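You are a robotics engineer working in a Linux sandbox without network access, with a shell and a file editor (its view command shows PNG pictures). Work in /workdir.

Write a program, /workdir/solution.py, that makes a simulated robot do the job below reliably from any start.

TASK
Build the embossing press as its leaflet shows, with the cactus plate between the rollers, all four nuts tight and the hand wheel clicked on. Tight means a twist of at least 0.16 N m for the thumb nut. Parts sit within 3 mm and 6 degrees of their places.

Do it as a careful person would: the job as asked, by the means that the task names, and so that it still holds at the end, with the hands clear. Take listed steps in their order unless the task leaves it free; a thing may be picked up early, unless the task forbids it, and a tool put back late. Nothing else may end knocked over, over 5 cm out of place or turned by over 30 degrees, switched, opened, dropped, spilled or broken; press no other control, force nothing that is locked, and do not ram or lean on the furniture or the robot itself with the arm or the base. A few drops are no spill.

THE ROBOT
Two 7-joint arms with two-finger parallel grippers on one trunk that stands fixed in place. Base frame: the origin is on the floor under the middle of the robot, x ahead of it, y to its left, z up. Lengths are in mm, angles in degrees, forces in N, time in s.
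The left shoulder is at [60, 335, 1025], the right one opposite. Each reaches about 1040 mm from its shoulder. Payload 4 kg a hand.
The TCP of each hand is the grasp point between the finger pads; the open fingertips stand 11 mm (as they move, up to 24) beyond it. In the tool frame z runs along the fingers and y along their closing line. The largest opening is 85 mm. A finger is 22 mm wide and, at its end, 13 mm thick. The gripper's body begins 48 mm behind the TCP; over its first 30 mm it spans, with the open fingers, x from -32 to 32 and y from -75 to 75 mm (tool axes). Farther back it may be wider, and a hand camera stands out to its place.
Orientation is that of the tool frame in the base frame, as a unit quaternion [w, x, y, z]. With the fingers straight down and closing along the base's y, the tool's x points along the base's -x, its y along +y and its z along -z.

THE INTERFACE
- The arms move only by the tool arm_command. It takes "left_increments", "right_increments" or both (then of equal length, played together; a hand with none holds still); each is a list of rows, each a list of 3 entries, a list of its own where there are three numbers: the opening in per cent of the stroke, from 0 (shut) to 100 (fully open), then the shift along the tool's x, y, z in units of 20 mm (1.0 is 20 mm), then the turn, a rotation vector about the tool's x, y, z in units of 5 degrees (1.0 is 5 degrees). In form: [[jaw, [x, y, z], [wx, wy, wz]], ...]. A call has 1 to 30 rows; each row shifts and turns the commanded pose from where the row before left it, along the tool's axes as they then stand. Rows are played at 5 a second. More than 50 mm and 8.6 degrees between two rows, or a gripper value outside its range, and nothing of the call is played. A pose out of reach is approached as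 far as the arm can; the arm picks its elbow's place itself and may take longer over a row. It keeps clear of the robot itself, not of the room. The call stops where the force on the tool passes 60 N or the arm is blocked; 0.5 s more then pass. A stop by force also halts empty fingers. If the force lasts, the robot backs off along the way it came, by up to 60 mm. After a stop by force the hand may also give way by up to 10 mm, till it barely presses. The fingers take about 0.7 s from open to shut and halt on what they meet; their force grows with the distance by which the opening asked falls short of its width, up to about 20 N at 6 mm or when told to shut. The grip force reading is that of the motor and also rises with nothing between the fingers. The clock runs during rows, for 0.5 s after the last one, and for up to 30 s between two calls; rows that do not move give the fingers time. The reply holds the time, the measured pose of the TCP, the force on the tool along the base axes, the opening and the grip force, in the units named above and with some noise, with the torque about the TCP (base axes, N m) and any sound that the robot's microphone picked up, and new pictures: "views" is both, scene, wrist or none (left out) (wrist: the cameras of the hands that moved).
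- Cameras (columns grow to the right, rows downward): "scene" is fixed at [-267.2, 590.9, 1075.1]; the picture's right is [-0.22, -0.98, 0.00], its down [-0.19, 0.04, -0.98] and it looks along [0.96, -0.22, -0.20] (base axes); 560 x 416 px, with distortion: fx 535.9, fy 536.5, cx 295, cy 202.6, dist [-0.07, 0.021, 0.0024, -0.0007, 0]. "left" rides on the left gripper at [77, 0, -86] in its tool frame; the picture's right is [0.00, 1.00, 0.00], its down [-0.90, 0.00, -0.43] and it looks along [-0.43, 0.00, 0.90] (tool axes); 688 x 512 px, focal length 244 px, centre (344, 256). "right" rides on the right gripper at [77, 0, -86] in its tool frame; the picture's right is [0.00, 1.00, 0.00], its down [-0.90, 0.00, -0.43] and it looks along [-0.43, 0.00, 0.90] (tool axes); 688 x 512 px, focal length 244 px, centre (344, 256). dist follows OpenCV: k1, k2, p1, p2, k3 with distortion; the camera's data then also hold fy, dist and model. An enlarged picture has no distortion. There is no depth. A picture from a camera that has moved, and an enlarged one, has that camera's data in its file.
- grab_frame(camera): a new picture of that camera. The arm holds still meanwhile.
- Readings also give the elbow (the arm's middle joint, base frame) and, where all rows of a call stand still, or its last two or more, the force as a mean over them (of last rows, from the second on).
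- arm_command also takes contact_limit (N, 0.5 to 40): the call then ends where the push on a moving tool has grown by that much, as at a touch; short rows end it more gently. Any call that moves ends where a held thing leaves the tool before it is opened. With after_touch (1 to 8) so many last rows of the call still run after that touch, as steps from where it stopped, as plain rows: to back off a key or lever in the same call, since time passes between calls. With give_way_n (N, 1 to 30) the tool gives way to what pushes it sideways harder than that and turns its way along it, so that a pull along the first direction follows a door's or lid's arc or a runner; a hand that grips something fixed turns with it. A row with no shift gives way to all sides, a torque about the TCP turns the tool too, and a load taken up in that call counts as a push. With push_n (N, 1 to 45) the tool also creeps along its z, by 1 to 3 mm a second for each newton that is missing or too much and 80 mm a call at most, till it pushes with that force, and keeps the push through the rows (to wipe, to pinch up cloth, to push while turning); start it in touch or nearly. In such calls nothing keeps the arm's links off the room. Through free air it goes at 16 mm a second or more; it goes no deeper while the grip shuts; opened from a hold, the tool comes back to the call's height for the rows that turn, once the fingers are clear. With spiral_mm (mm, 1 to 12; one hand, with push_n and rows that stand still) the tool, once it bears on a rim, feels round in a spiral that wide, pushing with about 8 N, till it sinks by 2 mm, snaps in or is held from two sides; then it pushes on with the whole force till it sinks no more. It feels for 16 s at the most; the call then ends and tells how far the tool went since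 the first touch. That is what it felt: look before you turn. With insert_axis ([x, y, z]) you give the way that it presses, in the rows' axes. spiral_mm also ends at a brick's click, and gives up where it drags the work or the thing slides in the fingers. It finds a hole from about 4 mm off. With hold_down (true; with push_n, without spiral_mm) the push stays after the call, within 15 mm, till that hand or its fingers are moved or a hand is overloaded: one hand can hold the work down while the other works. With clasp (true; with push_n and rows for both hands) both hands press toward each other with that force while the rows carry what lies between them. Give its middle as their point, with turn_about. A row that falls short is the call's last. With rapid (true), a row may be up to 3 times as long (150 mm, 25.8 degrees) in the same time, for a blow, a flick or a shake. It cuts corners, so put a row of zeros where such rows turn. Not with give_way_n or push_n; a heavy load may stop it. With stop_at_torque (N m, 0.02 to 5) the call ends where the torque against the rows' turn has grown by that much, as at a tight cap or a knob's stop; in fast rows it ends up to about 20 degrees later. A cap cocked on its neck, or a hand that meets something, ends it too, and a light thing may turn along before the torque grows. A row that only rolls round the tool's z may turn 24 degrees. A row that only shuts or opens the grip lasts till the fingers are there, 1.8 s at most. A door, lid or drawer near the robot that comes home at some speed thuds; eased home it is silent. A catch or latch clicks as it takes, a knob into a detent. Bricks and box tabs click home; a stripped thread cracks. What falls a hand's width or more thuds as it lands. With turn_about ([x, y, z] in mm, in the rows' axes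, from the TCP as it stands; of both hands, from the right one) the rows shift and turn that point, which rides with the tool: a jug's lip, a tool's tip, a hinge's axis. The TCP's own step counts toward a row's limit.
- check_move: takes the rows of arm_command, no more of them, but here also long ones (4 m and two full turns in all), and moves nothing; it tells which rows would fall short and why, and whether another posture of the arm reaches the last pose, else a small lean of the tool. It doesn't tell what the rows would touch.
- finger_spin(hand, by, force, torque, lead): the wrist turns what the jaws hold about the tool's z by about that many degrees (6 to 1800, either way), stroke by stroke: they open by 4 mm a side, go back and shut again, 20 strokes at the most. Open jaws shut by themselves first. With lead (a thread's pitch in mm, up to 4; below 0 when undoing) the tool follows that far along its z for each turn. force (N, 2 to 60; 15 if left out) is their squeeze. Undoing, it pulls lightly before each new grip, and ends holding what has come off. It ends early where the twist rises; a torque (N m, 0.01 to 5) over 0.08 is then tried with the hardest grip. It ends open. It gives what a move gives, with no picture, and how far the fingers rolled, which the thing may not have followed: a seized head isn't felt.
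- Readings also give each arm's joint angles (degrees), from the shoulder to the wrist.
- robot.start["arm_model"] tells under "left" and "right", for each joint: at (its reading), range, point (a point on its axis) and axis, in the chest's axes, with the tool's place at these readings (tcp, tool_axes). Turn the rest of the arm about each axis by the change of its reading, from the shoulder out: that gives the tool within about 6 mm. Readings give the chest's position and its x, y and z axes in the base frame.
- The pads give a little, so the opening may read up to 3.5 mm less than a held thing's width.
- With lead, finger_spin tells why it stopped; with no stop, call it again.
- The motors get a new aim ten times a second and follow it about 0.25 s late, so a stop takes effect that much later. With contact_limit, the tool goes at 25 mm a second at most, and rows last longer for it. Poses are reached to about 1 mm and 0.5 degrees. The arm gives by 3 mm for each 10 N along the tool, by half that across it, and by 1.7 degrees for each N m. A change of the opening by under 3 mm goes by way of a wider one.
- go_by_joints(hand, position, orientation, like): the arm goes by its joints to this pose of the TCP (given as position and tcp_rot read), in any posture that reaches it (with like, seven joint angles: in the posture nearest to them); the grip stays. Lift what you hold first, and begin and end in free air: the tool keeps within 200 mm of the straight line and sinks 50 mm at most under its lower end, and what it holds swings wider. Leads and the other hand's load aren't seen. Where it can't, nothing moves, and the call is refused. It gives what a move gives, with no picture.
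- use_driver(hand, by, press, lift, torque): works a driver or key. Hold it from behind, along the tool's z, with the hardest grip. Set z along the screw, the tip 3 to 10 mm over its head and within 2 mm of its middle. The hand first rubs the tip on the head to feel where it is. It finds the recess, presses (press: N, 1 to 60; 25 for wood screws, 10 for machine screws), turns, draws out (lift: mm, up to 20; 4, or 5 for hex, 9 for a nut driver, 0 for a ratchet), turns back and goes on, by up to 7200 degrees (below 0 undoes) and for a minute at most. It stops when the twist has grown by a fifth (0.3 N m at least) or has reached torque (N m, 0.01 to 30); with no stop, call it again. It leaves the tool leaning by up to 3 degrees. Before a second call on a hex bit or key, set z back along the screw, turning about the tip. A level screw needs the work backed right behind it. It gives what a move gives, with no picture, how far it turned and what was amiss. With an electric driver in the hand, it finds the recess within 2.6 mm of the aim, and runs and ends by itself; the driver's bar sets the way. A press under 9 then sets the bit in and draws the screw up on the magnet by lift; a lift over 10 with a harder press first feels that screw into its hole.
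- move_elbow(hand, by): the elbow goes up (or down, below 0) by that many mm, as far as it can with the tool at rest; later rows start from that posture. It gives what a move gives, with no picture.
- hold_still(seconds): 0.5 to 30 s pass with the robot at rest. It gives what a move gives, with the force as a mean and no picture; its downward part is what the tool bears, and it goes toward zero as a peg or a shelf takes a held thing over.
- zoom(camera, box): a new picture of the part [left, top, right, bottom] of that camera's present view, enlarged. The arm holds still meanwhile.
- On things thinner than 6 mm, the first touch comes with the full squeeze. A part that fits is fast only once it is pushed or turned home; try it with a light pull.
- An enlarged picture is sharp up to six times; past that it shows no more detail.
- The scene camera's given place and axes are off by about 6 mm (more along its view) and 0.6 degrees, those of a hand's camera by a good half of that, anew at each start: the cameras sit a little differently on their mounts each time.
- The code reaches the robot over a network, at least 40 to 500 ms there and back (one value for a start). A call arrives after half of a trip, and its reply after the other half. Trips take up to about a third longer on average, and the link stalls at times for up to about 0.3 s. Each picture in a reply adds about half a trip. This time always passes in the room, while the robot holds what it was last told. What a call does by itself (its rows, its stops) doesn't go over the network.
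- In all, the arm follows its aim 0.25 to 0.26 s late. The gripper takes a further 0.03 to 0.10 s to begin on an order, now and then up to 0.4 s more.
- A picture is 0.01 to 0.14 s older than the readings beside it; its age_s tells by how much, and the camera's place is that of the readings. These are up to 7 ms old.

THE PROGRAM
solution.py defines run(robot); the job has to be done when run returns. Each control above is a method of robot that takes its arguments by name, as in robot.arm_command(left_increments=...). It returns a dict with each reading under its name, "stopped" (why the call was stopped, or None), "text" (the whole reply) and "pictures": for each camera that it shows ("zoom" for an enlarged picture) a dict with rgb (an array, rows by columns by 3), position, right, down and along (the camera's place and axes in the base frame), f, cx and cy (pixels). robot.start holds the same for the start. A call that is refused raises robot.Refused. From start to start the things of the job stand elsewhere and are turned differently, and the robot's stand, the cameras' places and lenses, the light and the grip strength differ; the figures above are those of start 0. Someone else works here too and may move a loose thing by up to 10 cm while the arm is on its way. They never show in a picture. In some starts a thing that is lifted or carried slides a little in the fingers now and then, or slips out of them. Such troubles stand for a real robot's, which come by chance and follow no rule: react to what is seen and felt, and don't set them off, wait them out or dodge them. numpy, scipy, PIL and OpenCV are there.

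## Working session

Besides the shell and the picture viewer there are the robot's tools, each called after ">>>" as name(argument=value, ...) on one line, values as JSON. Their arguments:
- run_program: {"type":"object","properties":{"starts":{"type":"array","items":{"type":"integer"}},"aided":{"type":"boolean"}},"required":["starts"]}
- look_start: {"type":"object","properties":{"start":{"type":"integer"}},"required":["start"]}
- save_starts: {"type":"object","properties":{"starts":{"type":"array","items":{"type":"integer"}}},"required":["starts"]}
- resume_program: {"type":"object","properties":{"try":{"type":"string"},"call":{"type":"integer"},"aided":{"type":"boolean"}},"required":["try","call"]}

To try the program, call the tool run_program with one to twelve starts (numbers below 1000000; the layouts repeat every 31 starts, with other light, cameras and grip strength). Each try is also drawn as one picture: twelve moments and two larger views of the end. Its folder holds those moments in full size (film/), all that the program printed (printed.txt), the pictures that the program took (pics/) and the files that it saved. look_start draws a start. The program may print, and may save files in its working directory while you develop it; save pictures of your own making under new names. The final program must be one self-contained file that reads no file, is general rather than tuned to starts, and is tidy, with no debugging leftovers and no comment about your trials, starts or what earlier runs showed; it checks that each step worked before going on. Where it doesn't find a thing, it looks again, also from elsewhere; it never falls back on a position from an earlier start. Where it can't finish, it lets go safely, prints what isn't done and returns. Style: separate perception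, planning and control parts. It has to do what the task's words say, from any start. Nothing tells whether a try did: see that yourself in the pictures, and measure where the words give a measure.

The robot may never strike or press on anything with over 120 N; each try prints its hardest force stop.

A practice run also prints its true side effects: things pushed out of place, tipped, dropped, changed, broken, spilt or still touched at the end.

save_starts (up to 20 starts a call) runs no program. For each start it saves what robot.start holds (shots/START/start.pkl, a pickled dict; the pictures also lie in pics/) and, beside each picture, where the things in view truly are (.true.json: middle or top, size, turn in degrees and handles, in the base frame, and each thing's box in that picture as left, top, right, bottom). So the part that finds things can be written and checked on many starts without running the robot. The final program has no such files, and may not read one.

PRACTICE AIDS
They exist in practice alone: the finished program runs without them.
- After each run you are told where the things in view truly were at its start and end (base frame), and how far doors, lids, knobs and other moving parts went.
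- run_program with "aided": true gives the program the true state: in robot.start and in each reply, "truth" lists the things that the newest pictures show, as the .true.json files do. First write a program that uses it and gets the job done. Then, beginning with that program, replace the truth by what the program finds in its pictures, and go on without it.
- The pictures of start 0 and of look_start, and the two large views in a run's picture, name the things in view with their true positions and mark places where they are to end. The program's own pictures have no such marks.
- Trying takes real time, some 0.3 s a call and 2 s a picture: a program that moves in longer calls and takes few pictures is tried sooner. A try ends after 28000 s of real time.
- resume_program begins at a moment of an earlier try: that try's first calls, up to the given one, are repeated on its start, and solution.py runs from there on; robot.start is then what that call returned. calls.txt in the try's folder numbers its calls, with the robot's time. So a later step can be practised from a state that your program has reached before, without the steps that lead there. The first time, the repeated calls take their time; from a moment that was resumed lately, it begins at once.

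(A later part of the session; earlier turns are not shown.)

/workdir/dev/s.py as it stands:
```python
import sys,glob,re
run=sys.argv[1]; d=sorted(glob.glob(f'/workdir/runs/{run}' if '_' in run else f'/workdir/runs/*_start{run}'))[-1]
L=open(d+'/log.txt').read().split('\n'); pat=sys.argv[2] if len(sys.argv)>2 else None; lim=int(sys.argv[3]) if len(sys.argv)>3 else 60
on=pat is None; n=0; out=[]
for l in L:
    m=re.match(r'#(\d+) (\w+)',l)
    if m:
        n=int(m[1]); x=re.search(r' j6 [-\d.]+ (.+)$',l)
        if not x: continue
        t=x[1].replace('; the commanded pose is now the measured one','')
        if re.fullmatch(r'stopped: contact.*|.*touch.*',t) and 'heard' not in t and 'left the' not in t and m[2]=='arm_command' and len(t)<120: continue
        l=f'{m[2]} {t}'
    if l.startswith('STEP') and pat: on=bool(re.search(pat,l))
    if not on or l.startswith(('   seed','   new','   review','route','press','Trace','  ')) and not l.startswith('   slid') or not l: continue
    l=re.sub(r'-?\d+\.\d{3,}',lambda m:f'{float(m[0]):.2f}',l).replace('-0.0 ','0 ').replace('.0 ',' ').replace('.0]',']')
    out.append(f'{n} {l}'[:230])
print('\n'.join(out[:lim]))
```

```bash
cd /workdir && cat src/50_grips.py
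```

```text
# ======================================================================================
# Planning: grips and transfers
# ======================================================================================

APPROACH = 42.0
BENCH_GAP = 0.5
FIRM_AREA = 55


@dataclass
class Grips:
    """All grips on a kind of thing: the tool's pose in the thing's axes, the width held, a cost, whether
    the pads cover enough of it to push it home, and which grip is the shallowest from the same way."""
    tools: np.ndarray
    widths: np.ndarray
    costs: np.ndarray
    firm: np.ndarray
    shallowest: np.ndarray


def approaches(kind, pinch):
    """Yields the distinct ways to come at a pair of faces, as the tool's axes at a point between them."""
    axis, met = np.eye(3)[pinch.axis], set()
    half_turns = [same for same in kind.symmetries if np.allclose(same @ same, np.eye(4))
                  and np.allclose(abs(same), np.eye(4))]
    for degrees, sign, offset in itertools.product(np.arange(0, 360, 7.5), SIGNS, pinch.offsets):
        fingers = rotation(degrees * axis) @ np.roll(axis, 1)
        way = pose(offset, np.array([np.cross(sign * axis, fingers), sign * axis, fingers]).T)
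        key = min(tuple((same @ way).round(3).flat) for same in half_turns)
        if key not in met:
            met.add(key)
            yield way


@functools.cache
def grips_on(kind):
    """A grip costs more the less of the faces the pads cover and the farther they are from the middle."""
    found = []
    for pinch in kind.pinches:
        face = np.array(list(itertools.product(*[np.arange(low + 0.5, high) if high > low else [0.0]
                                                 for low, high in pinch.spans])))
        ample = min(len(face), 22 * min(high - low for low, high in pinch.spans if high > low), 330)
        for way in approaches(kind, pinch):
            across, _, along = apply(inverse(way), face).T
            body = apply(inverse(way), kind.shape.cloud)
            deepest = body[abs(body[:, 0]) < 34, 2].min() + fingertip(pinch.width) + 44
            first = len(found)
            for bite in np.arange(pinch.least_bite, min(deepest, 12.5)):
                pad = (abs(across) < 11) & (along < bite) & (along > bite - 36)
                if pad.sum() >= 16 and (pad & (abs(across) < 9) & (along < bite - 1.5)).sum() >= 8:
                    firm = pad.sum() >= min(FIRM_AREA, 0.6 * ample)
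                    cost = (12 * max(0, np.log(ample / pad.sum())) + 0.5 * abs(face[pad].mean(0) @ way[:3, 0])
                            + 0.05 * abs(bite - 5) + 15 * (pinch is not kind.pinches[0]) + 15 * (not firm))
                    found.append((way @ shift(z=bite - fingertip(pinch.width)), pinch.width, cost, firm, first))
    return Grips(*(np.array(column) for column in zip(*found)))


def clear_of_bench(tools, widths):
    """For a stack of tool poses, whether the hand stays above the bench while it holds these widths and lets go."""
    clear = np.zeros(len(tools), bool)
    for width in set(widths):
        own = widths == width
        for boxes, gap in ((hand_boxes(width)[:10], BENCH_GAP), (hand_boxes(width)[10:], 8),
                           (hand_boxes(min(width + 9, FULL_GAP))[:10], BENCH_GAP)):
            own[own] = height_over_bench(tools[own], boxes) > gap
        clear |= own
    return clear


@dataclass
class Stance:
    """A hand at a thing: the tool's pose, the opening with which it comes or goes, and a cost."""
    tool: np.ndarray
    opening: float
    cost: float


class Stances:
    """For each grip on a thing at a place, how well an arm can stand there with it.

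    The hand takes the thing up from there along the way out, or leaves it there after bringing it in.
    A thing that lies askew to the place, to be turned by the shutting fingers, is given as points.
    """

    def __init__(self, arm, kind, place, obstacles, way_out=LIFT * Z, allowed=True, grips=None, spinning=False, askew=None):
        self.arm, self.grips, self.way_out = arm, grips or grips_on(kind), way_out
        self.spinning, self.askew = spinning, askew is not None and Obstacles([askew])
        self.places = kind.squared(place) @ kind.symmetries
        self.obstacles = obstacles.near(place[:3, 3], 330)
        self.known, self.open_ways = {}, {}
        downward = -self.grips.tools[:, :3, 2] @ self.places[:, 2, :3].T
        grips, places = np.nonzero((downward > (0.998 if spinning else 0.42)) & np.reshape(allowed, (-1, 1)))
        tools = self.places[places] @ self.grips.tools[grips]
        clear = clear_of_bench(tools, self.grips.widths[grips])
        tools, grips, places = tools[clear], grips[clear], places[clear]
        self.above_bench = np.isin(np.arange(len(downward)), grips)
        posture = Posture(arm.shoulder, tools)
        spare = np.minimum(posture.spare, Posture(arm.shoulder, pose(tools[:, :3, 3] + way_out, tools[:, :3, :3])).spare)
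        cost = (0.5 * angle(tools[:, :3, 2], -Z) + 1.5 * np.maximum(0, 8 - spare)
                + abs(posture.roll) / (6 if spinning else 40))
        for miss in arm.misses:
            nearness = np.exp(-np.square(tools[:, :3, 3] - miss[:3, 3]).sum(1) / 25 ** 2)
            cost += 30 * nearness * (abs(tools[:, :3, 1] @ miss[:3, 1]) > 0.97)
        self.costs = np.full(downward.shape, np.inf)
        self.costs[grips, places] = np.where(spare > 0, cost, np.inf)
        self.least = self.costs.min(1)

    def room(self, tool, width, opening, limit):
        """The least clearance of the hand at the thing, on its way out with it and on its way without."""
        checks = [(tool, opening), (tool, width)]
        checks += [(tool @ shift(z=-APPROACH * share), opening) for share in (0.3, 0.65, 1)]
        checks += [(moved(tool, self.way_out * share), width) for share in (0.3, 0.65, 1)]
        checks += [(tool @ turn(Z, a), opening) for a in range(30, 360, 30) if self.spinning]
        for place, gap in checks:
            limit = self.obstacles.clearance(place, hand_boxes(gap), limit)
            if limit < 1:
                break
        return limit

    def stance(self, tool, width, cost):
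        """The stance at a tool pose with the opening that serves best, or None if the hand has no room."""
        openings = [(min(width + 9, FULL_GAP), 4), (min(width + 16, FULL_GAP), 0)]
        if self.askew:
            wider = np.minimum(width + np.array([16, 28, 40, 52, 64]), FULL_GAP)
            clear = (opening for opening in wider if self.askew.clearance(tool, hand_boxes(opening), 3) >= 3)
            openings = zip(clear, [4])
        found = []
        for opening, penalty in openings:
            room = self.room(tool, width, opening, 5.0)
            if room < 1 or arm_room(self.arm, Posture(self.arm.shoulder, tool).joints) < 15:
                break
            found.append(Stance(tool, opening, cost + penalty + 3 * (5 - room)))
        return cheapest(found)

    def is_open(self, grip, k):
        """Whether the hand has room for the shallowest grip that comes the same way as this one."""
        grip = self.grips.shallowest[grip]
        if (grip, k) not in self.open_ways:
            boxes = hand_boxes(min(self.grips.widths[grip] + 9, FULL_GAP))
            self.open_ways[grip, k] = self.obstacles.clearance(self.places[k] @ self.grips.tools[grip], boxes, 1) > 0
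        return self.open_ways[grip, k]

    def best(self, grip):
        """The best clear stance with one of the grips, or None."""
        if grip not in self.known:
            found = None
            for k in self.costs[grip].argsort()[:14]:
                if self.costs[grip, k] < (found.cost if found else np.inf) and self.is_open(grip, k):
                    tool = self.places[k] @ self.grips.tools[grip]
                    found = cheapest([found, self.stance(tool, self.grips.widths[grip], self.costs[grip, k])])
            self.known[grip] = found
        return self.known[grip]

    def usable(self, allowed, most=80):
        """Which of the allowed grips have a clear stance, as far as the cheapest ones go."""
        usable, costs = np.zeros(len(self.least), bool), np.where(allowed, self.grips.costs + self.least, np.inf)
        for grip in costs.argsort()[:1500]:
            if usable.sum() == most or np.isinf(costs[grip]):
                break
            usable[grip] = self.best(grip) is not None
        return usable


def cheapest(options):
    return min(filter(None, options), key=lambda option: option.cost, default=None)


@dataclass
class Transfer:
    """How an arm takes a thing from one place to another. hold is the thing's pose in the tool's axes."""
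    arm: object
    hold: np.ndarray
    width: float
    take: Stance
    lift: np.ndarray
    leave: Stance
    firm: bool
    cost: float

    @property
    def place(self):
        return self.leave.tool @ self.hold


def plan_transfer(takes, leaves, bound=np.inf):
    """The best transfer by a grip that serves at both places and costs less than the bound, or None."""
    grips, best = takes.grips, None
    least = grips.costs + takes.least + leaves.least
    for tried, grip in enumerate(least.argsort()[:900]):
        if least[grip] >= bound - 2 or best and tried > 120:
            break
        take = takes.best(grip)
        leave = take and leaves.best(grip)
        if leave and grips.costs[grip] + take.cost + leave.cost < bound:
            bound = grips.costs[grip] + take.cost + leave.cost
            best = Transfer(takes.arm, inverse(grips.tools[grip]), grips.widths[grip], take, takes.way_out, leave,
                            grips.firm[grip], bound)
    return best


@dataclass
class Load:
    """A thing in the hand: its pose in the tool's axes, the width held and the opening that frees it."""
    kind: Kind
    hold: np.ndarray
    width: float
    opening: float

    @property
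    def grips(self):
        return Grips(inverse(self.hold)[None], np.array([self.width]), np.zeros(1), np.ones(1, bool), np.zeros(1, int))


def places_on(spot, kind, up):
    """Poses in which a thing lies on a spot with one of its axes up."""
    for degrees in range(0, 360, 360 if kind.round_axis is not None and kind.round_axis @ up else 30):
        axes = rotation(degrees * Z) @ upright(up)
        yield pose(spot - kind.lowest(pose(axes=axes)) * Z, axes)


class Planner:
    """Chooses which thing is to be moved next for a step, and how. The first of the arms builds the press."""

    # Where the fingers would meet the bench before the thing does, it is let go so far above it.
    CLEARANCES = (0, 4, 9)
    # Where a thing can't be gripped squarely, the shutting fingers roll and turn it by one of these.
    SKEWS = [(roll, yaw) for size in (0, 15, 30, 45, 60) for roll in (0, 15, -15) for yaw in sorted({size, -size})][1:]

    def __init__(self, scene, arms):
        self.scene, self.arms = scene, arms

    def obstacles(self, without=()):
        return Obstacles(self.scene.clouds(without))

    def choose(self, kind):
        """The loose thing of a kind that is to be tried first."""
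        return min(self.scene.all(kind), key=lambda thing: (
            1000 * thing.failures + self.arms[0].distance(thing.position) - 300 * thing.score))

    def hindrance(self, thing):
        """The topmost of the loose parts that lie on a thing, or else one that lies on the press, or None."""
        others = self.scene.loose_parts(but=thing)
        above = [other for other in others if other.lies_on(thing)]
        above = above or [other for other in others if (abs(other.position[:2]) < (90, 55)).all() and other.score > Scene.GOOD]
        return max(above, key=lambda other: other.position[2], default=None)

    def neighbours(self, thing):
        """The loose parts that may be in the way of a hand at the thing, the nearest first."""
        def gap(other):
            return np.linalg.norm(other.cloud - thing.position, axis=1).min() - thing.kind.radius

        return sorted((other for other in self.scene.loose_parts(but=thing) if gap(other) < 25), key=gap)

    def spots(self, thing, away_from=None):
        """Free spots for a thing, the handiest first."""
        def cost(spot):
            point, room = spot
            main, other = (arm.distance(point) for arm in self.arms)
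            crowding = 5 * max(0, 150 - length(point - away_from.position)) if away_from else 0
            return (2 * max(0, thing.kind.radius + 30 - room) + max(0, main - 660) + 0.3 * max(0, other - 800)
                    + 0.05 * length(point - thing.position) + crowding)

        spots = self.scene.free_spots(min(thing.kind.radius, 45) + 4, [thing])
        return [point for point, _ in sorted(spots, key=cost)[:6]]

    def takes(self, thing):
        """Yields the arms' stances at a thing: the square ones, then those for each of the skews that changes it."""
        obstacles, lift = self.obstacles([thing]), lift_for(thing, Obstacles(self.scene.solid_clouds([thing])))
        yield [Stances(arm, thing.kind, thing.place, obstacles, lift) for arm in self.arms]
        lengthwise = thing.place[:3, np.ptp(thing.kind.shape.corners, axis=0).argmax()]
        for roll, yaw in self.SKEWS:
            place = pose(thing.position, rotation(yaw * Z) @ rotation(roll * lengthwise) @ thing.place[:3, :3])
            if not thing.is_at(place, 1, 5) and (not roll or thing.kind is CAP_BAR):
                yield [Stances(arm, thing.kind, place, obstacles, lift, askew=thing.cloud) for arm in self.arms]

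    def seats(self, step, thing):
        """The stances in which a step's part can be brought home."""
        grips, spinning = grips_on(step.kind), step.kind is NUT
        allowed = grips.widths == step.kind.pinches[0].width
        if spinning:
            allowed &= abs(grips.tools[:, :2, 3]).max(1) < 2
        return Stances(self.arms[0], step.kind, step.seat, self.obstacles([thing]), -step.standoff * step.way, allowed,
                       spinning=spinning)

    def fitting(self, kind, up, clearance):
        """The grips with which a thing can be laid down with one of its axes up, as far as the bench goes."""
        return Stances(self.arms[0], kind, next(places_on(clearance * Z, kind, up)), Obstacles([])).above_bench

    def staging(self, thing, takes, seats=None, away_from=None):
        """A transfer that lays a thing on a free spot, or None.

        Given stances at its seat, it is laid so that it can go on from there with a firm grip. Failing
        that, it is laid the right way up, or else on a side from which it can be set the right way up.
        """
        kind, obstacles, spots = thing.kind, self.obstacles([thing]), self.spots(thing, away_from)
        sides = dict.fromkeys(tuple(up) for up, _ in kind.rests)
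        goals = [(Z, seats)] * bool(seats) + [(np.array(up), None) for up in sides]
        for (up, onward), clearance in itertools.product(goals, self.CLEARANCES):
            fitting = self.fitting(kind, up, clearance)
            usable = [(take, grips) for take in takes for grips in [take.usable(fitting)] if grips.any()]
            if not usable:
                continue
            righting = self.fitting(kind, Z, clearance)
            onward_grips = onward.usable(righting & onward.grips.firm) if onward else righting
            for spot in spots:
                best = None
                for (take, grips), place in itertools.product(usable, places_on(spot + clearance * Z, kind, up)):
                    leaves = Stances(take.arm, kind, place, obstacles, allowed=grips)
                    transfer = plan_transfer(take, leaves, best.cost if best else np.inf)
                    if transfer:
                        retakes = Stances(self.arms[0], kind, moved(place, -clearance * Z), obstacles, allowed=onward_grips)
                        then = plan_transfer(retakes, onward or retakes)
                        extra = then and then.cost / 2 + 20 * (take.arm is not self.arms[0])
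                        best = cheapest([best, then and replace(transfer, cost=transfer.cost + extra)])
                if best:
                    return best
        return None

    def aside(self, thing, away_from):
        """A transfer that takes a thing out of another's way, or None."""
        return next(filter(None, (self.staging(thing, takes, away_from=away_from) for takes in self.takes(thing))), None)

    def toward_seat(self, step, thing):
        """A transfer of a step's part and whether it ends in the seat, rather than on the bench; or None and False."""
        seats = self.seats(step, thing)
        for k, takes in enumerate(self.takes(thing)):
            direct = plan_transfer(takes[0], seats) if k == 0 else None
            staging = None if direct and direct.firm else self.staging(thing, takes, seats)
            if staging or direct:
                return staging or direct, not staging
        return None, False

    def slide(self, step, thing):
        """A transfer that slides a part, which is in the press but has shifted, back to its seat; or None."""
        obstacles = self.obstacles([thing])
        return plan_transfer(*(Stances(self.arms[0], step.kind, place, obstacles, 0 * Z) for place in (thing.place, step.seat)))

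    def put_down(self, arm):
        """A stance in which an arm can lay what it holds on a free spot, or None."""
        load, obstacles = arm.load, self.obstacles()
        spots = self.spots(Thing(load.kind, arm.aim @ load.hold))
        for (up, _), clearance, spot in itertools.product(load.kind.rests, self.CLEARANCES, spots):
            stance = cheapest(Stances(arm, load.kind, place, obstacles, grips=load.grips).best(0)
                              for place in places_on(spot + clearance * Z, load.kind, up))
            if stance:
                return stance
        return None
```

```bash
cd /workdir && python3 dev/s.py 023_start121 'thumb nut 2' 22; echo; python3 dev/s.py 023_start122 'left feed' 12; grep -A22 '^survey' runs/023_start122/log.txt | cut -c1-100; echo; grep -h ^calibration runs/023_*/log.txt | grep -v "" | head -1; for s in 115 116 117 118 119 120 122 123 125 126 127; do grep -h ^calibration runs/023_start$s/log.txt | awk -v s=$s '{print s,$2,$(NF-1),$NF}' | cut -c1-40 | tr '\n' ';'; echo; done
```

```text
499 STEP thumb nut 2 499
508 calibration left [-1.7 -0.2 0 -0.6 0 0] [4.2 3.7 -4.3 0.3 -0.6 -0.2] 0.48 1288
517 calibration left [-1.2 1.9 0 -0.7 0 -0] [2.9 5.8 -1.1 0.3 -0.4 0.6] 0.47 1472
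525 calibration left [0.1 2.2 0 -0.8 0 0] [1.5 0.7 -3.9 0.6 -0.2 -0.2] 0.45 1324
525 PRINT thumb nut 2: the left camera gets no clear view of the frame
525 STEP thumb nut 2 525
533 calibration left [0.3 3 0 -0.3 0 -0] [5.7 1.9 -3.4 0.2 -0.7 0.1] 0.45 1321
541 calibration left [1.3 1.4 0 -0.6 0 0] [1.9 0.2 -3.1 0.5 -0.3 -0.3] 0.47 1348
549 calibration left [-0.5 2 0 -0.3 0 0] [2.6 1.3 -3.9 0.1 -0.5 -0.2] 0.50 1259
549 PRINT thumb nut 2: the left camera gets no clear view of the frame
549 STEP thumb nut 2 549
557 calibration left [-1.6 0.1 0 -0.7 0 0] [4.3 3.4 -4.1 0.3 -0.6 -0.2] 0.48 1287
566 calibration left [-3.7 0.9 0 -0.3 0 0] [6 9.5 -4.1 -0.8 -0.9 0.6] 0.43 1454
574 calibration left [0.5 2.8 0 -1.2 0 0] [2.4 0.3 -4 0.7 -0.5 -0.2] 0.46 1327
574 PRINT thumb nut 2: the left camera gets no clear view of the frame
574 STEP thumb nut 2 574
582 calibration left [0.3 2.9 0 -0.4 0 -0] [5.5 0.7 -3.1 0.1 -0.6 -0.1] 0.45 1319
590 calibration left [-0.4 0.5 0 -0.4 0 0] [2.8 2.2 -4.1 0.2 -0.3 -0.3] 0.49 1340
598 calibration left [-0.2 1.6 0 -0.8 0 0] [3 1.7 -3.3 0.3 -0.6 -0.2] 0.50 1259
598 PRINT thumb nut 2: the left camera gets no clear view of the frame
598 STEP thumb nut 2 598
606 calibration left [-1.6 -0.5 0 -0.5 0 0] [4.6 3.4 -4.5 0.1 -0.7 -0.2] 0.48 1285

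184 STEP left feed table 184
193 calibration left [0.4 -0.5 0 0 0 0] [0.4 6 -4.7 -0.2 -0.2 -0.4] 0.62 1391
194 PRINT left feed table: no camera can be brought near the feed table
194 STEP left feed table 194
194 PRINT left feed table: no camera can be brought near the feed table
194 STEP left feed table 194
194 PRINT left feed table: no camera can be brought near the feed table
194 STEP left feed table 194
194 PRINT left feed table: no camera can be brought near the feed table
194 STEP left feed table 194
194 PRINT left feed table: no camera can be brought near the feed table
194 STEP left feed table 194
survey 
  leaflet [-637.8 160.5 -0.0 -0.2 0.0 -0.0] 1.00 
  garden board [-409.2 -8.1 10.1 -0.1 -0.2 -0.2] 0.66 
  cactus plate [55.6 176.8 19.0 177.7 -0.0 -0.1] 0.65 
  hand wheel [301.4 3.6 31.0 -19.8 -0.0 -0.0] 0.75 
  black roller [-257.8 -21.3 20.9 -168.2 15.0 -0.0] 0.77 
  feed table [105.6 -53.5 13.0 -83.8 -0.7 -1.4] 0.91 
  feed table [-272.5 250.1 2.7 -125.8 -0.1 0.4] 0.91 
  cap bar [144.4 -82.0 5.0 -146.1 -0.0 0.1] 0.78 
  cap bar [-348.7 198.7 34.2 -44.9 -7.6 13.8] 0.83 
  bearing block [193.6 -17.5 16.0 -96.9 -0.0 0.0] 0.86 
  bearing block [-120.0 -76.9 16.0 -88.0 -0.1 0.0] 0.80 
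  bearing block [-2.3 -80.6 16.0 179.4 -0.1 0.1] 0.71 
  bearing block [289.3 -74.1 16.0 179.0 0.1 -0.0] 0.82 
  thumb nut [-307.4 182.6 6.9 -180.0 0.0 -0.0] 0.65 
  thumb nut [-260.5 153.5 7.0 -179.9 0.0 -0.1] 0.62 
  thumb nut [-252.2 88.8 7.0 180.0 -0.0 -0.0] 0.64 
  thumb nut [-323.4 109.7 6.9 -179.9 0.0 -0.0] 0.66 
  steel roller [-195.2 -6.5 21.0 11.6 -0.0 0.1] 0.86
STEP lower back block 21
route [217.4 -110.7 106.6 27.0 2.4 -180.0]
#22 go_by_joints {'hand': 'right'} t=87.8 r8.5 c39 [523.6, -367.0, 845.6] F[0.5, -0.1, 0.8] T[0.01, 
#23 zoom {} t=None r1.0 c39  

115 left 0.7506203526343695 1419;
116 left 0.7209824586623129 1321;
117 left 0.7245718703218356 1353;117 right 0.5416821994512184 1496;117 right 0.5555796008258816 1445;117 right 0.5432608926916163 1444;
118 left 0.7424163796304769 1350;118 right 0.68158192466622 1423;
119 right 0.7109739017135628 1324;119 left 0.689616554473948 1389;
120 left 0.7471975991381936 1319;
122 right 0.7104154698644101 1323;122 left 0.6230692729618399 1391;
123 right 0.752499882613347 1299;123 left 0.7389212768694642 1338;
125 right 0.7144731650490656 1346;125 left 0.7346882026152054 1265;
126 right 0.7018237425017646 1260;126 left 0.6850558051288246 1375;
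127 left 0.7150200254029841 1372;
```

```bash
cd /workdir && cat src/30_scene.py
```

```text
# ======================================================================================
# Perception: what lies where
# ======================================================================================

def ramp(values, low, high):
    return np.clip((values - low) / (high - low), 0, 1).astype(np.float32)


def blur(image, sigma):
    return cv2.GaussianBlur(image, (0, 0), sigma)


def grown(mask, pixels):
    return cv2.dilate(mask, np.ones((2 * round(pixels) + 1,) * 2, np.uint8))


def depth_within(mask):
    return cv2.distanceTransform(np.asarray(mask, np.uint8), cv2.DIST_L2, 3)


def opened(mask, radius):
    """What is left of a mask when all that is thinner than a disc is taken away."""
    return depth_within(depth_within(mask) < radius) <= radius


def closed(mask, radius):
    return ~opened(~mask, radius)


class Colours:
    """For each colour of the kit, how much each pixel of a view looks like it beside the grey bench."""

    def __init__(self, view, bench):
        log = np.log(blur(view.rgb.astype(np.float32), 1.0) + 4)
        red, blue, light = log[..., 0] - log[..., 1], log[..., 2] - log[..., 1], log[..., 1]
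        grey = (abs(red) < 0.11) & (abs(blue) < 0.11) & (bench > 0)
        if grey.sum() < 2000:
            grey = view.clear > 0
        plain = grey & (light >= np.percentile(light[grey][::7], 40))
        red, blue = red - np.median(red[plain][::7]), blue - np.median(blue[plain][::7])
        light = light - self.bench_light(view, light, grey & (abs(blue - red) < 0.06))
        tint = np.maximum(abs(red), abs(blue))
        self.green = ramp(np.maximum(red, blue), -0.08, -0.16)
        self.masks = {
            "gold": ramp(blue, -0.33, -0.45) * ramp(red, 0.04, 0.1) * ramp(red, 0.62, 0.52),
            "wood": ramp(blue, -0.11, -0.17) * ramp(blue, -0.45, -0.35) * ramp(red, 0.09, 0.13) * ramp(red, 0.36, 0.28),
            "red": ramp(red, 0.4, 0.55) * ramp(blue, 0.1, 0.0) * ramp(blue, -0.5, -0.35),
            "black": ramp(light, -0.75, -1.05) * ramp(tint, 0.3, 0.2),
            "slate": ramp(light, -0.1, -0.25) * ramp(light, -1.2, -0.95) * ramp(blue - red, 0.02, 0.07) * ramp(tint, 0.2, 0.15),
            "steel": ramp(light, -0.9, -0.6) * ramp(tint, 0.16, 0.11),
            "bare": ramp(abs(light), 0.45, 0.3) * ramp(tint, 0.09, 0.06),
            "cream": np.maximum(ramp(light + 3 * (red - blue), 0.25, 0.4) * ramp(tint, 0.19, 0.15), self.green),
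        }
        dx, dy = (cv2.Sobel(view.log, cv2.CV_32F, *order) / 8 for order in ((1, 0), (0, 1)))
        xx, yy, xy = (np.einsum("ijk,ijk->ij", a, b) for a, b in ((dx, dx), (dy, dy), (dx, dy)))
        self.grain = np.dstack([xx - yy, 2 * xy]) / (xx + yy + 0.03 ** 2)[..., None]

    @staticmethod
    def bench_light(view, light, grey):
        """The bare bench's brightness all over the picture, shade included."""
        cell = 16
        small = np.where(grey, light, np.nan)[cell // 2::cell, cell // 2::cell]
        reach = int(np.clip(65 / view.bench_pixel / cell, 3, 14))
        padded = np.pad(small, reach, constant_values=np.nan)
        windows = np.sort(np.lib.stride_tricks.sliding_window_view(padded, (2 * reach + 1,) * 2)
                          .reshape(*small.shape, -1), axis=2)
        counts = np.isfinite(windows).sum(2, keepdims=True)
        local = np.take_along_axis(windows, (0.6 * counts).astype(int), 2)[..., 0]
        local = np.where(counts[..., 0] > 5, local, np.median(light[grey] if grey.any() else light))
        return cv2.resize(blur(local.astype(np.float32), 1.0), tuple(view.size))


def find_leaflets(views):
    """The leaflets in their row at the back, found by the step from grey to white at their feet and sides."""
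    def evidence(height, inside, *outside):
        """For each cell, how clearly the paper begins at a height on a leaflet that has its foot there."""
        steps = []
        for view in views:
            points = feet + (0, 0.577 * height, height)
            light = [view.sample(view.log, points + offset, np.nan).min(2) for offset in (inside, *outside)]
            step = ramp(light[0] - np.max(light[1:], 0), 0.03, 0.22) - 0.3
            steps.append(np.where(view.sample(view.clear, points) > 0.9, step, np.nan))
        return np.nansum(steps, 0) / np.maximum(np.isfinite(steps).sum(0), 1)

    cell, half = 3.0, 70
    xs, ys = np.meshgrid(np.arange(-1100, 600, cell), np.arange(125, 230, cell))
    feet = np.stack([xs, ys, 0 * xs], -1)
    score = 2 * cv2.blur(evidence(0, 3 * Y, -3 * Y, -12 * Y), (2 * half + 1, 1))
    for sign, height in itertools.product(SIGNS, range(10, 90, 15)):
        score += np.roll(evidence(height, 4 * sign * X, -4 * sign * X, -9 * sign * X), sign * half, axis=1) / 6
    score[xs + half * cell > BENCH_RIGHT] = 0
    leaflets = []
    while score.max() > 0.3:
        peak = np.unravel_index(score.argmax(), score.shape)
        edges = fit(LEAFLET.shape, pose(feet[peak]), views, (5, 3), (5, 3, 0.1, 0.1, 0.1, 1))
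        note("   leaflet", show(edges.place), score[peak], edges.support)
        leaflets += [edges.place] if edges.support > 0.55 else []
        score[(abs(xs - xs[peak]) < 2 * half * cell) | (ys > ys[peak] + 12)] = 0
    return leaflets


def resting_turns(kind, rest):
    """The orientations in which to look for a thing that rests in a certain way."""
    low, high = kind.headings
    if kind.round_axis is not None and abs(kind.round_axis @ rest) > 0.5:
        high = low + 1
    elif kind is PLATE or any(abs(axis @ rest) > 0.5 for axis in kind.flips):
        high = low + 180
    step = float(np.clip(400 / kind.radius, 3, 15))
    return [rotation(a * Z) @ upright(rest) for a in np.arange(low, high, step)]


def match(kind, view, layers, seed, height, turns):
    """Slides the thing's outline, at each orientation, over the picture round a pixel.

    The layers hold the thing's colour and the direction of the picture's edges. Gives pairs of a
    score and a pose, the best first.
    """
    origin = view.cast(seed, height)
    scale = min(1.0, view.pixel_size(origin) / max(0.9, kind.radius / 36))
    half = int(1.2 * kind.radius / view.pixel_size(origin) * scale) + 5
    slide = half * 2 // 3
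    side = 2 * (half + slide) + 1
    warp = np.array([[3 * scale, 0, 0], [0, 3 * scale, 0]], float)
    warp[:, 2] = 3 * (half + slide - seed * scale) + 1
    window = cv2.warpAffine(layers, warp, (3 * side,) * 2, borderValue=(0.45, 0, 0))
    window = cv2.resize(window, (side, side), interpolation=cv2.INTER_AREA)
    window[..., 1:] = 2 * blur(window[..., 1:], 1.0)
    found = []
    for axes in turns:
        place = pose(origin, axes)
        polygons = [(polygon - seed) * scale + half for polygon in view.outline(kind.shape, place, kind.colour)]
        inside = paint(polygons, (2 * half + 1,) * 2)
        rim = (grown(inside, 4) - grown(inside, 1)) * (kind.colour != "steel")
        template = np.zeros((*inside.shape, 3), np.float32)
        template[..., 0] = 0.7 * inside / (inside.sum() + 1) - 0.3 * rim / (rim.sum() + 1)
        points, tangents = kind.shape.edges(apply(inverse(place), view.eye))
        pixels = view.project(apply(place, points))
        dx, dy = unit(view.project(apply(place, points + 0.1 * tangents)) - pixels).T
        u, v = np.clip(np.round((pixels - seed) * scale + half), 0, 2 * half).astype(int).T
        np.add.at(template[..., 1:], (v, u), np.stack([dy * dy - dx * dx, -2 * dx * dy], 1) * 0.6 / (len(u) + 1))
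        _, score, _, peak = cv2.minMaxLoc(cv2.matchTemplate(window, template, cv2.TM_CCORR))
        found.append((score, pose(view.cast(seed + (np.array(peak) - slide) / scale, origin[2]), axes)))
    return sorted(found, key=lambda pair: -pair[0])


@dataclass(eq=False)
class Thing:
    """A thing at a place. The score tells how well the pictures bear it out, and pixel how sharp they were."""
    kind: Kind
    place: np.ndarray
    score: float = 1.0
    pixel: float = 0.0
    failures: int = 0

    @property
    def position(self):
        return self.place[:3, 3]

    @property
    def cloud(self):
        return apply(self.place, self.kind.shape.cloud)

    @property
    def is_suspect(self):
        return self.failures >= 2

    def is_at(self, place, distance, degrees):
        apart = difference(self.kind.nearest(self.place, place), place)
        return apart[0] < distance and apart[1] < degrees

    def lies_on(self, other):
        """Whether a part of this thing is right above the other."""
        local = apply(inverse(other.place), self.cloud)
        below = apply(inverse(other.place), other.position - 1e4 * Z)
        return other.kind.shape.hides(local, below, margin=-1.0).sum() > 5 and self.position[2] > other.position[2]


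def by_score(thing):
    return thing.score


class Scene:
    """The press with the parts seated in it, the things found lying about, and a plan of the bench top."""

    PASSABLE, GOOD = 0.5, 0.72
    CELL = 3.0

    def __init__(self):
        self.seated = {}
        self.things = []
        xs, ys = np.meshgrid(np.arange(-490, BENCH_RIGHT, self.CELL), np.arange(BENCH_FRONT, BENCH_BACK, self.CELL))
        self.cells = np.stack([xs, ys, 0 * xs], -1)
        self.bare = np.zeros(xs.shape, bool)
        self.wood = np.zeros(xs.shape, bool)

    def all(self, kind):
        return [thing for thing in self.things if thing.kind is kind]

    def loose_parts(self, but=None):
        return [thing for thing in self.things if thing.kind in PARTS and thing is not but]

    def everything(self):
        return [*self.seated.values(), *self.things]

    def solids(self, without=()):
        return [(FRAME, np.eye(4))] + [(thing.kind.shape, thing.place) for thing in self.everything() if thing not in without]

    def solid_clouds(self, without=()):
        return [apply(place, shape.cloud) for shape, place in self.solids(without)]

    def clouds(self, without=()):
        """Points on all that stands on the bench. Where tall things haven't been found yet, they fill the room."""
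        clouds = self.solid_clouds(without)
        clouds += [self.cells[self.wood] + height * Z for height in (3, 11)]
        leaflets = [leaflet.position[0] for leaflet in self.all(LEAFLET)]
        unknown = [(UNKNOWN_LEFT, self.all(BOARD)), (UNKNOWN_BACK_LEFT, min(leaflets, default=0) < -400),
                   (UNKNOWN_BACK, max(leaflets, default=-400) > -400)]
        return clouds + [shape.cloud for shape, found in unknown if not found]

    def hidden(self, points, eye, without=()):
        """The share of the points that things hide from an eye."""
        hidden = np.zeros(len(points), bool)
        for shape, place in self.solids(without):
            if shape in (FRAME, LEAFLET.shape, BOARD.shape):
                hidden |= shape.hides(apply(inverse(place), points), apply(inverse(place), eye))
        return hidden.mean()

    def free_spots(self, radius, without=()):
        """Well-spaced points of bare bench with so much room round them, each with the room that it has."""
        free = np.pad(self.bare & ~self.wood, 1)
        for shape, place in self.solids(without):
            outline = cv2.convexHull(((apply(place, shape.corners) - self.cells[0, 0])[:, :2] / self.CELL + 1).astype(np.float32))
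            free &= paint([outline[:, 0]], free.shape[::-1]) == 0
        room = depth_within(free)[1:-1, 1:-1] * self.CELL
        spots = []
        while room.max() > radius:
            peak = np.unravel_index(room.argmax(), room.shape)
            spots.append((self.cells[peak], room[peak]))
            room[np.linalg.norm(self.cells - self.cells[peak], axis=2) < 30] = 0
        return spots

    def blockers(self, views, point, radius):
        """The solids that may hide something round a point."""
        def in_the_way(view, corners):
            pixels, reach = view.project(corners) - view.project(point), radius / view.pixel_size(point)
            return (pixels.max(0) > -reach).all() and (pixels.min(0) < reach).all()

        return [(shape, place) for shape, place in self.solids()
                if any(in_the_way(view, apply(place, shape.corners)) for view in views)]

    def bench_pixels(self, view):
        """The pixels that show the bench top or what lies on it."""
        pixels = np.stack(np.meshgrid(*[np.arange(0, n, 4) + 1.5 for n in view.size]), -1)
        x, y, _ = np.moveaxis(view.cast(pixels, 0), 2, 0)
        on_top = (x > self.cells[0, 0, 0]) & (x < BENCH_RIGHT) & (y > BENCH_FRONT + 3) & (y < BENCH_BACK)
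        mask = cv2.resize(on_top.astype(np.float32), tuple(view.size), interpolation=cv2.INTER_NEAREST) * view.clear
        return mask * (1 - covered(view, [(LEAFLET.shape, leaflet.place) for leaflet in self.all(LEAFLET)]))

    def colours(self, view):
        if view.colours is None:
            view.colours = Colours(view, self.bench_pixels(view))
        return view.colours

    def fill(self, kind, place, view, blockers):
        """How much of the thing's outline has its colour, and what share of it the view can show."""
        polygons = view.outline(kind.shape, place, kind.colour)
        low, high = np.vstack(polygons).min(0), np.vstack(polygons).max(0)
        stride = (high - low).max() / 24 + 1e-6
        rows, columns = np.nonzero(paint([(polygon - low) / stride for polygon in polygons], (25, 25)))
        points = view.cast(low + stride * np.stack([columns, rows], 1), place[2, 3])
        colour = view.sample(self.colours(view).masks[kind.colour], points)
        shown = view.sample(view.clear, points) > 0.9
        for shape, other in blockers:
            local = inverse(other)
            shown &= (colour > 0.5) | ~shape.hides(apply(local, points), apply(local, view.eye), margin=0.5)
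        return float(colour[shown].sum() / (shown.sum() + 1e-6)), float(shown.mean())

    def has_room(self, thing):
        """Whether a thing could be where it is without sinking into the bench or the press."""
        points = thing.cloud[::5]
        press = self.solids(self.things) if length(thing.position[:2]) < 130 + thing.kind.radius else []
        sunk = sum(shape.encloses(apply(inverse(place), points), 2).mean() for shape, place in press)
        return sunk < 0.08 and thing.kind.lowest(thing.place) > -2.5

    def rated(self, kind, guess, views, reaches, slack, blockers):
        result = fit(kind.shape, guess, views, reaches, slack, blockers=blockers)
        fills, shown = np.array([self.fill(kind, result.place, view, blockers) for view in views]).T
        fill = fills @ shown / (shown.sum() + 1e-6)
        thing = Thing(kind, result.place, pixel=views[0].pixel_size(result.place[:3, 3]))
        thing.score = result.support * min(1.0, fill / 0.75) * min(1.0, 0.5 + shown.max()) * self.has_room(thing)
        return thing

    def lying(self, kind, guess, views, blockers):
        """Fits a thing that rests in one of its usual ways, if the guess is near one."""
        rests = sorted(kind.rests, key=lambda rest: abs(guess[2, 3] - rest[1]))
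        for (up, height), same in itertools.product(rests, kind.symmetries):
            axis = (guess @ same)[:3, :3] @ up
            if angle(axis, Z) < 9 and abs(guess[2, 3] - height) < 4:
                start = pose(views[0].slide(guess[:3, 3], height), rotation(swing(axis, Z)) @ guess[:3, :3])
                return self.rated(kind, start, views, (max(3, kind.radius / 10), 2, 1), LEVEL, blockers)
        return None

    def leaning(self, kind, guess, views, blockers):
        """Fits a thing at any height and tilt near the guess."""
        reaches = (max(4, kind.radius / 9), 3, 1.5, 1)
        best = self.rated(kind, guess, views, reaches, FREE, blockers)
        axes = [unit(axis * [1, 1, 0]) for axis in kind.squared(guess)[:3, :3].T if abs(axis[2]) < 0.6]
        for degrees, enough in ((0, 0.88), (14, 0.88), (30, 0.82), (48, 0.78))[:2 + len(views)]:
            for lean in [sign * degrees * axis for axis in axes for sign in SIGNS] if degrees else [0 * Z]:
                if best.score > enough:
                    return best
                start = pose(guess[:3, 3], rotation(lean) @ guess[:3, :3])
                floor = start[2, 3] - kind.lowest(start) + (0 if degrees else 12)
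                start[:3, 3] = views[0].slide(start[:3, 3], max(floor, start[2, 3] * (kind.lowest(guess) > 25)))
                best = max(best, self.rated(kind, start, views, reaches, FREE, blockers), key=by_score)
        return best

    def locate(self, kind, guess, views, flat=None):
        """Fits a thing near a guess, as resting in a usual way unless the pictures speak against it."""
        blockers = self.blockers(views, guess[:3, 3], 1.3 * kind.radius)
        best = flat = flat or self.lying(kind, guess, views, blockers)
        if not flat or kind is not BOARD and flat.score < (0.93 if kind in (FEED_TABLE, PLATE, CAP_BAR) else 0.8):
            free = self.leaning(kind, flat.place if flat else guess, views, blockers)
            flat = max(filter(None, (flat, self.lying(kind, free.place, views, blockers))), key=by_score, default=None)
            best = flat if flat and flat.score > free.score - (0.05 if len(views) > 1 else 0.12) else free
        if kind.near_flip is not None:
            slack = LEVEL if best is flat else FREE
            flipped = self.rated(kind, kind.squared(best.place) @ turn(kind.near_flip, 180), views, (3, 2, 1), slack, blockers)
            best = flipped if flipped.score > best.score + 0.1 * (kind is NUT) * np.sign(best.place[2, 2]) else best
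        return best

    def seeds(self, kind, view, anywhere):
        """Yields pixels near which an unknown thing of the kind may lie, with the layers for matching."""
        colours, pixel = self.colours(view), view.bench_pixel
        bench, tried = self.bench_pixels(view), np.zeros(view.size[::-1], np.uint8)
        known = None
        for _ in range(12):
            if known != len(self.things):
                known = len(self.things)
                alike = [(thing.kind.shape, thing.place) for thing in self.everything()
                         if kind.colour in thing.kind.shape.colours or thing.kind is BOARD and kind is not FEED_TABLE]
                free = bench * (1 - grown(covered(view, alike), 1.5 / pixel))
                colour = colours.masks[kind.colour] * free
                patches = colour > 0.5
                if kind is STEEL_ROLLER and anywhere:
                    patches &= closed(patches & (np.linalg.norm(colours.grain, axis=2) > 0.4), 16 / pixel)
                elif kind is STEEL_ROLLER:
                    patches &= closed(colours.masks["wood"] > 0.5, 20 / pixel)
                patches = opened(closed(patches, (20 if kind is BOARD else 3) / pixel), kind.girth / 2 / pixel)
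                if not patches.any():
                    return
                weight = cv2.blur(cv2.blur(patches.astype(np.float32), (round(kind.radius / pixel),) * 2), (9, 9)) * patches
                unknown = np.maximum(covered(view, self.solids()), 1 - view.clear) * (colour < 0.5)
                layers = np.dstack([colour + 0.45 * unknown, colours.grain * free[..., None]])
            _, strength, _, seed = cv2.minMaxLoc(weight * (1 - tried))
            if strength < 0.15:
                return
            cv2.circle(tried, seed, round(0.9 * kind.radius / pixel), 1, -1)
            yield np.array(seed, float), layers

    def search(self, kind, views, anywhere=False):
        """Adds the things of a kind that the first view shows and that aren't known yet.

        They are looked for on the bench and in their holders or, with anywhere, also on top of the press.
        """
        for seed, layers in self.seeds(kind, views[0], anywhere):
            floors = [floor for floor in PRESS_FLOORS if (abs(views[0].cast(seed, floor)[:2]) < (115, 70)).all()]
            found = [self.find_on(floor, kind, views, layers, seed) for floor in [0] + floors * anywhere]
            best = max(filter(None, found), key=by_score, default=None)
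            if best and best.score > 0.25:
                self.add(self.locate(kind, best.place, views, best))

    def find_on(self, floor, kind, views, layers, seed):
        """The best fit of a thing that rests on a floor at some height, near a pixel of the first view; or None."""
        best = None
        for up, height in kind.rests:
            found = match(kind, views[0], layers, seed, floor + height, resting_turns(kind, up))
            blockers = self.blockers(views, found[0][1][:3, 3], 1.3 * kind.radius)
            for score, guess in found[:2]:
                if score > max(0.6, found[0][0] - 0.04):
                    thing = (self.rated(kind, guess, views, (9, 5, 3, 1.5, 1), FREE, blockers) if floor
                             else self.lying(kind, guess, views, blockers))
                    best = thing if best is None or thing.score > best.score + 0.05 else best
            note("   seed", kind.name, seed, floor, round(found[0][0], 2), best and round(best.score, 2))
            if found[0][0] < 0.45 or best and best.score > self.GOOD:
                break
        return best

    def add(self, new):
        """Enters a thing unless a better-founded one of its colour takes its room; worse ones are dropped."""
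        rivals = [thing for thing in self.things if thing.kind.colour == new.kind.colour
                  and length(thing.position - new.position) < 0.9 * min(thing.kind.radius, new.kind.radius)]
        if new.score > self.PASSABLE and all(thing.score < new.score for thing in rivals):
            note("   new", new.kind.name, show(new.place), round(new.score, 2))
            self.things = [thing for thing in self.things if thing not in rivals] + [new]

    def review(self, thing, views):
        """Corrects a known thing by new views that show it well enough. A doubtful one is taken off the list
        and given back, so that a search may find something better there."""
        self.things.remove(thing)
        blockers = self.blockers(views, thing.position, 1.3 * thing.kind.radius)
        fills, shown = np.array([self.fill(thing.kind, thing.place, view, blockers) for view in views]).T
        sharper = views[0].pixel_size(thing.position) < 1.3 * thing.pixel
        if shown.min() > 0.6 and (sharper or fills.max() < 0.6 or thing.score < self.GOOD):
            again = self.locate(thing.kind, thing.place, views) if fills.max() > 0.3 else Thing(thing.kind, thing.place, 0.0)
            note("   review", thing.kind.name, show(again.place), round(thing.score, 2), round(again.score, 2), fills)
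            if len(views) > 1 or again.score > thing.score - 0.1 or again.score < 0.8 * self.PASSABLE:
                thing.place, thing.score, thing.pixel = again.place, again.score, again.pixel
            if thing.score < self.GOOD:
                return thing
        self.things.append(thing)
        return None

    def chart(self, views):
        """Enters in the plan where the views show bare bench and where a wooden holder."""
        wood, through = np.zeros((2, *self.wood.shape), bool)
        for view in views:
            masks = self.colours(view).masks
            bench = self.bench_pixels(view) * (1 - grown(covered(view, self.solids()), 2 / view.bench_pixel))
            seen = {name: opened(masks[name] * bench > 0.5, 2.5 / view.bench_pixel).astype(np.float32)
                    for name in ("bare", "wood")}
            self.bare |= view.sample(seen["bare"], self.cells) > 0.5
            wood |= view.sample(seen["wood"], self.cells + 8 * Z) > 0.5
            through |= view.sample(seen["bare"], self.cells + 5 * Z) > 0.5
        self.wood = (self.wood | wood) & ~through

    def update(self, views, sought=None):
        """Checks the known parts against new views, drops those that have gone, and adds new ones.

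        A kind that is sought is looked for first, and also where it isn't usually found. A thing that
        has failed again and again may be a false one, and doesn't keep others of its kind off the list.
        """
        for kind in sorted(PARTS, key=lambda kind: kind is not sought):
            doubtful = [self.review(thing, views) for thing in self.all(kind)]
            room = kind.count - sum(step.kind is kind for step in self.seated)
            room += sum(thing.is_suspect for thing in self.all(kind))
            if sum(thing.score > self.GOOD for thing in self.all(kind)) < room:
                self.search(kind, views, anywhere=kind is sought)
            for thing in filter(None, doubtful):
                self.add(thing)
            surplus = sorted(self.all(kind), key=lambda thing: -thing.score)[room:]
            self.things = [thing for thing in self.things if thing not in surplus]
        self.chart(views)

    def right_way_round(self, plate, views):
        """The plate's pose with the cacti's tops toward its +y: their arms are on that side of its middle line."""
        u, v = np.meshgrid(np.arange(-84, 85.0), np.arange(-22, 23.0))
        points = apply(plate.place, np.stack([u, v, 0 * u + 3], -1))
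        green = sum(view.sample(self.colours(view).green * view.clear, points) for view in views)
        arms = (abs(abs(u) - 80) < 3) | (abs(abs(u) - 54) < 3)
        balance = (green * arms * np.sign(v) * (abs(abs(v) - 7) < 5)).sum() / (green[arms].sum() + 1)
        note("plate balance", balance, green.sum())
        return plate.place if balance > 0 else plate.place @ turn(Z, 180)

    def recheck(self, thing, view):
        """Fits the thing to one more view, near its known place and at the known height and tilt."""
        slack = (4, 4, 0.3, 0.3, 0.3, 3)
        return fit(thing.kind.shape, thing.place, [view], (5, 2.5, 1), slack, blockers=self.solids([thing]))

    def press_offset(self, view, extra):
        """Where a view shows the press, which should be at the origin. extra are solids that may hide it."""
        found = fit(FRAME, np.eye(4), [view], (4, 2, 1), PRESS_SLACK, blockers=self.solids()[1:] + extra)
        note("press", show(found.place), found.support, found.count)
        return found.place if found.support > 0.35 and found.count >= 25 else np.eye(4)

    def shows_seated(self, step, view):
        """Whether a view of the press shows a step's part in its seat; None where it shows too little of it."""
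        seat = self.press_offset(view, [(step.kind.shape, step.seat)]) @ step.seat
        blockers = self.solids([self.seated.get(step)])
        seen = fit(step.kind.shape, seat, [view], (4, 2, 1), SEAT_SLACK, blockers=blockers)
        distance, degrees = difference(seat, seen.place)
        note("SEAT", step.name, show(inverse(seat) @ seen.place), seen.support, seen.count)
        return seen.support > 0.5 and distance < 5 and degrees < 7 if seen.count > 20 else None

    def measure_seated(self, step, views):
        """Corrects the place of a seated part that is free to slide, by views of the press. Gives the part."""
        part = self.seated[step]
        for view in views:
            view.pose = inverse(self.press_offset(view, [])) @ view.pose
        seen = fit(step.kind.shape, step.seat, views, (9, 5, 2.5, 1.5, 1), LEVEL, blockers=self.solids([part]))
        note("MEASURED", step.name, show(seen.place), seen.support, seen.count)
        if seen.support > 0.5:
            part.place, part.score = seen.place, seen.support
        return part
```

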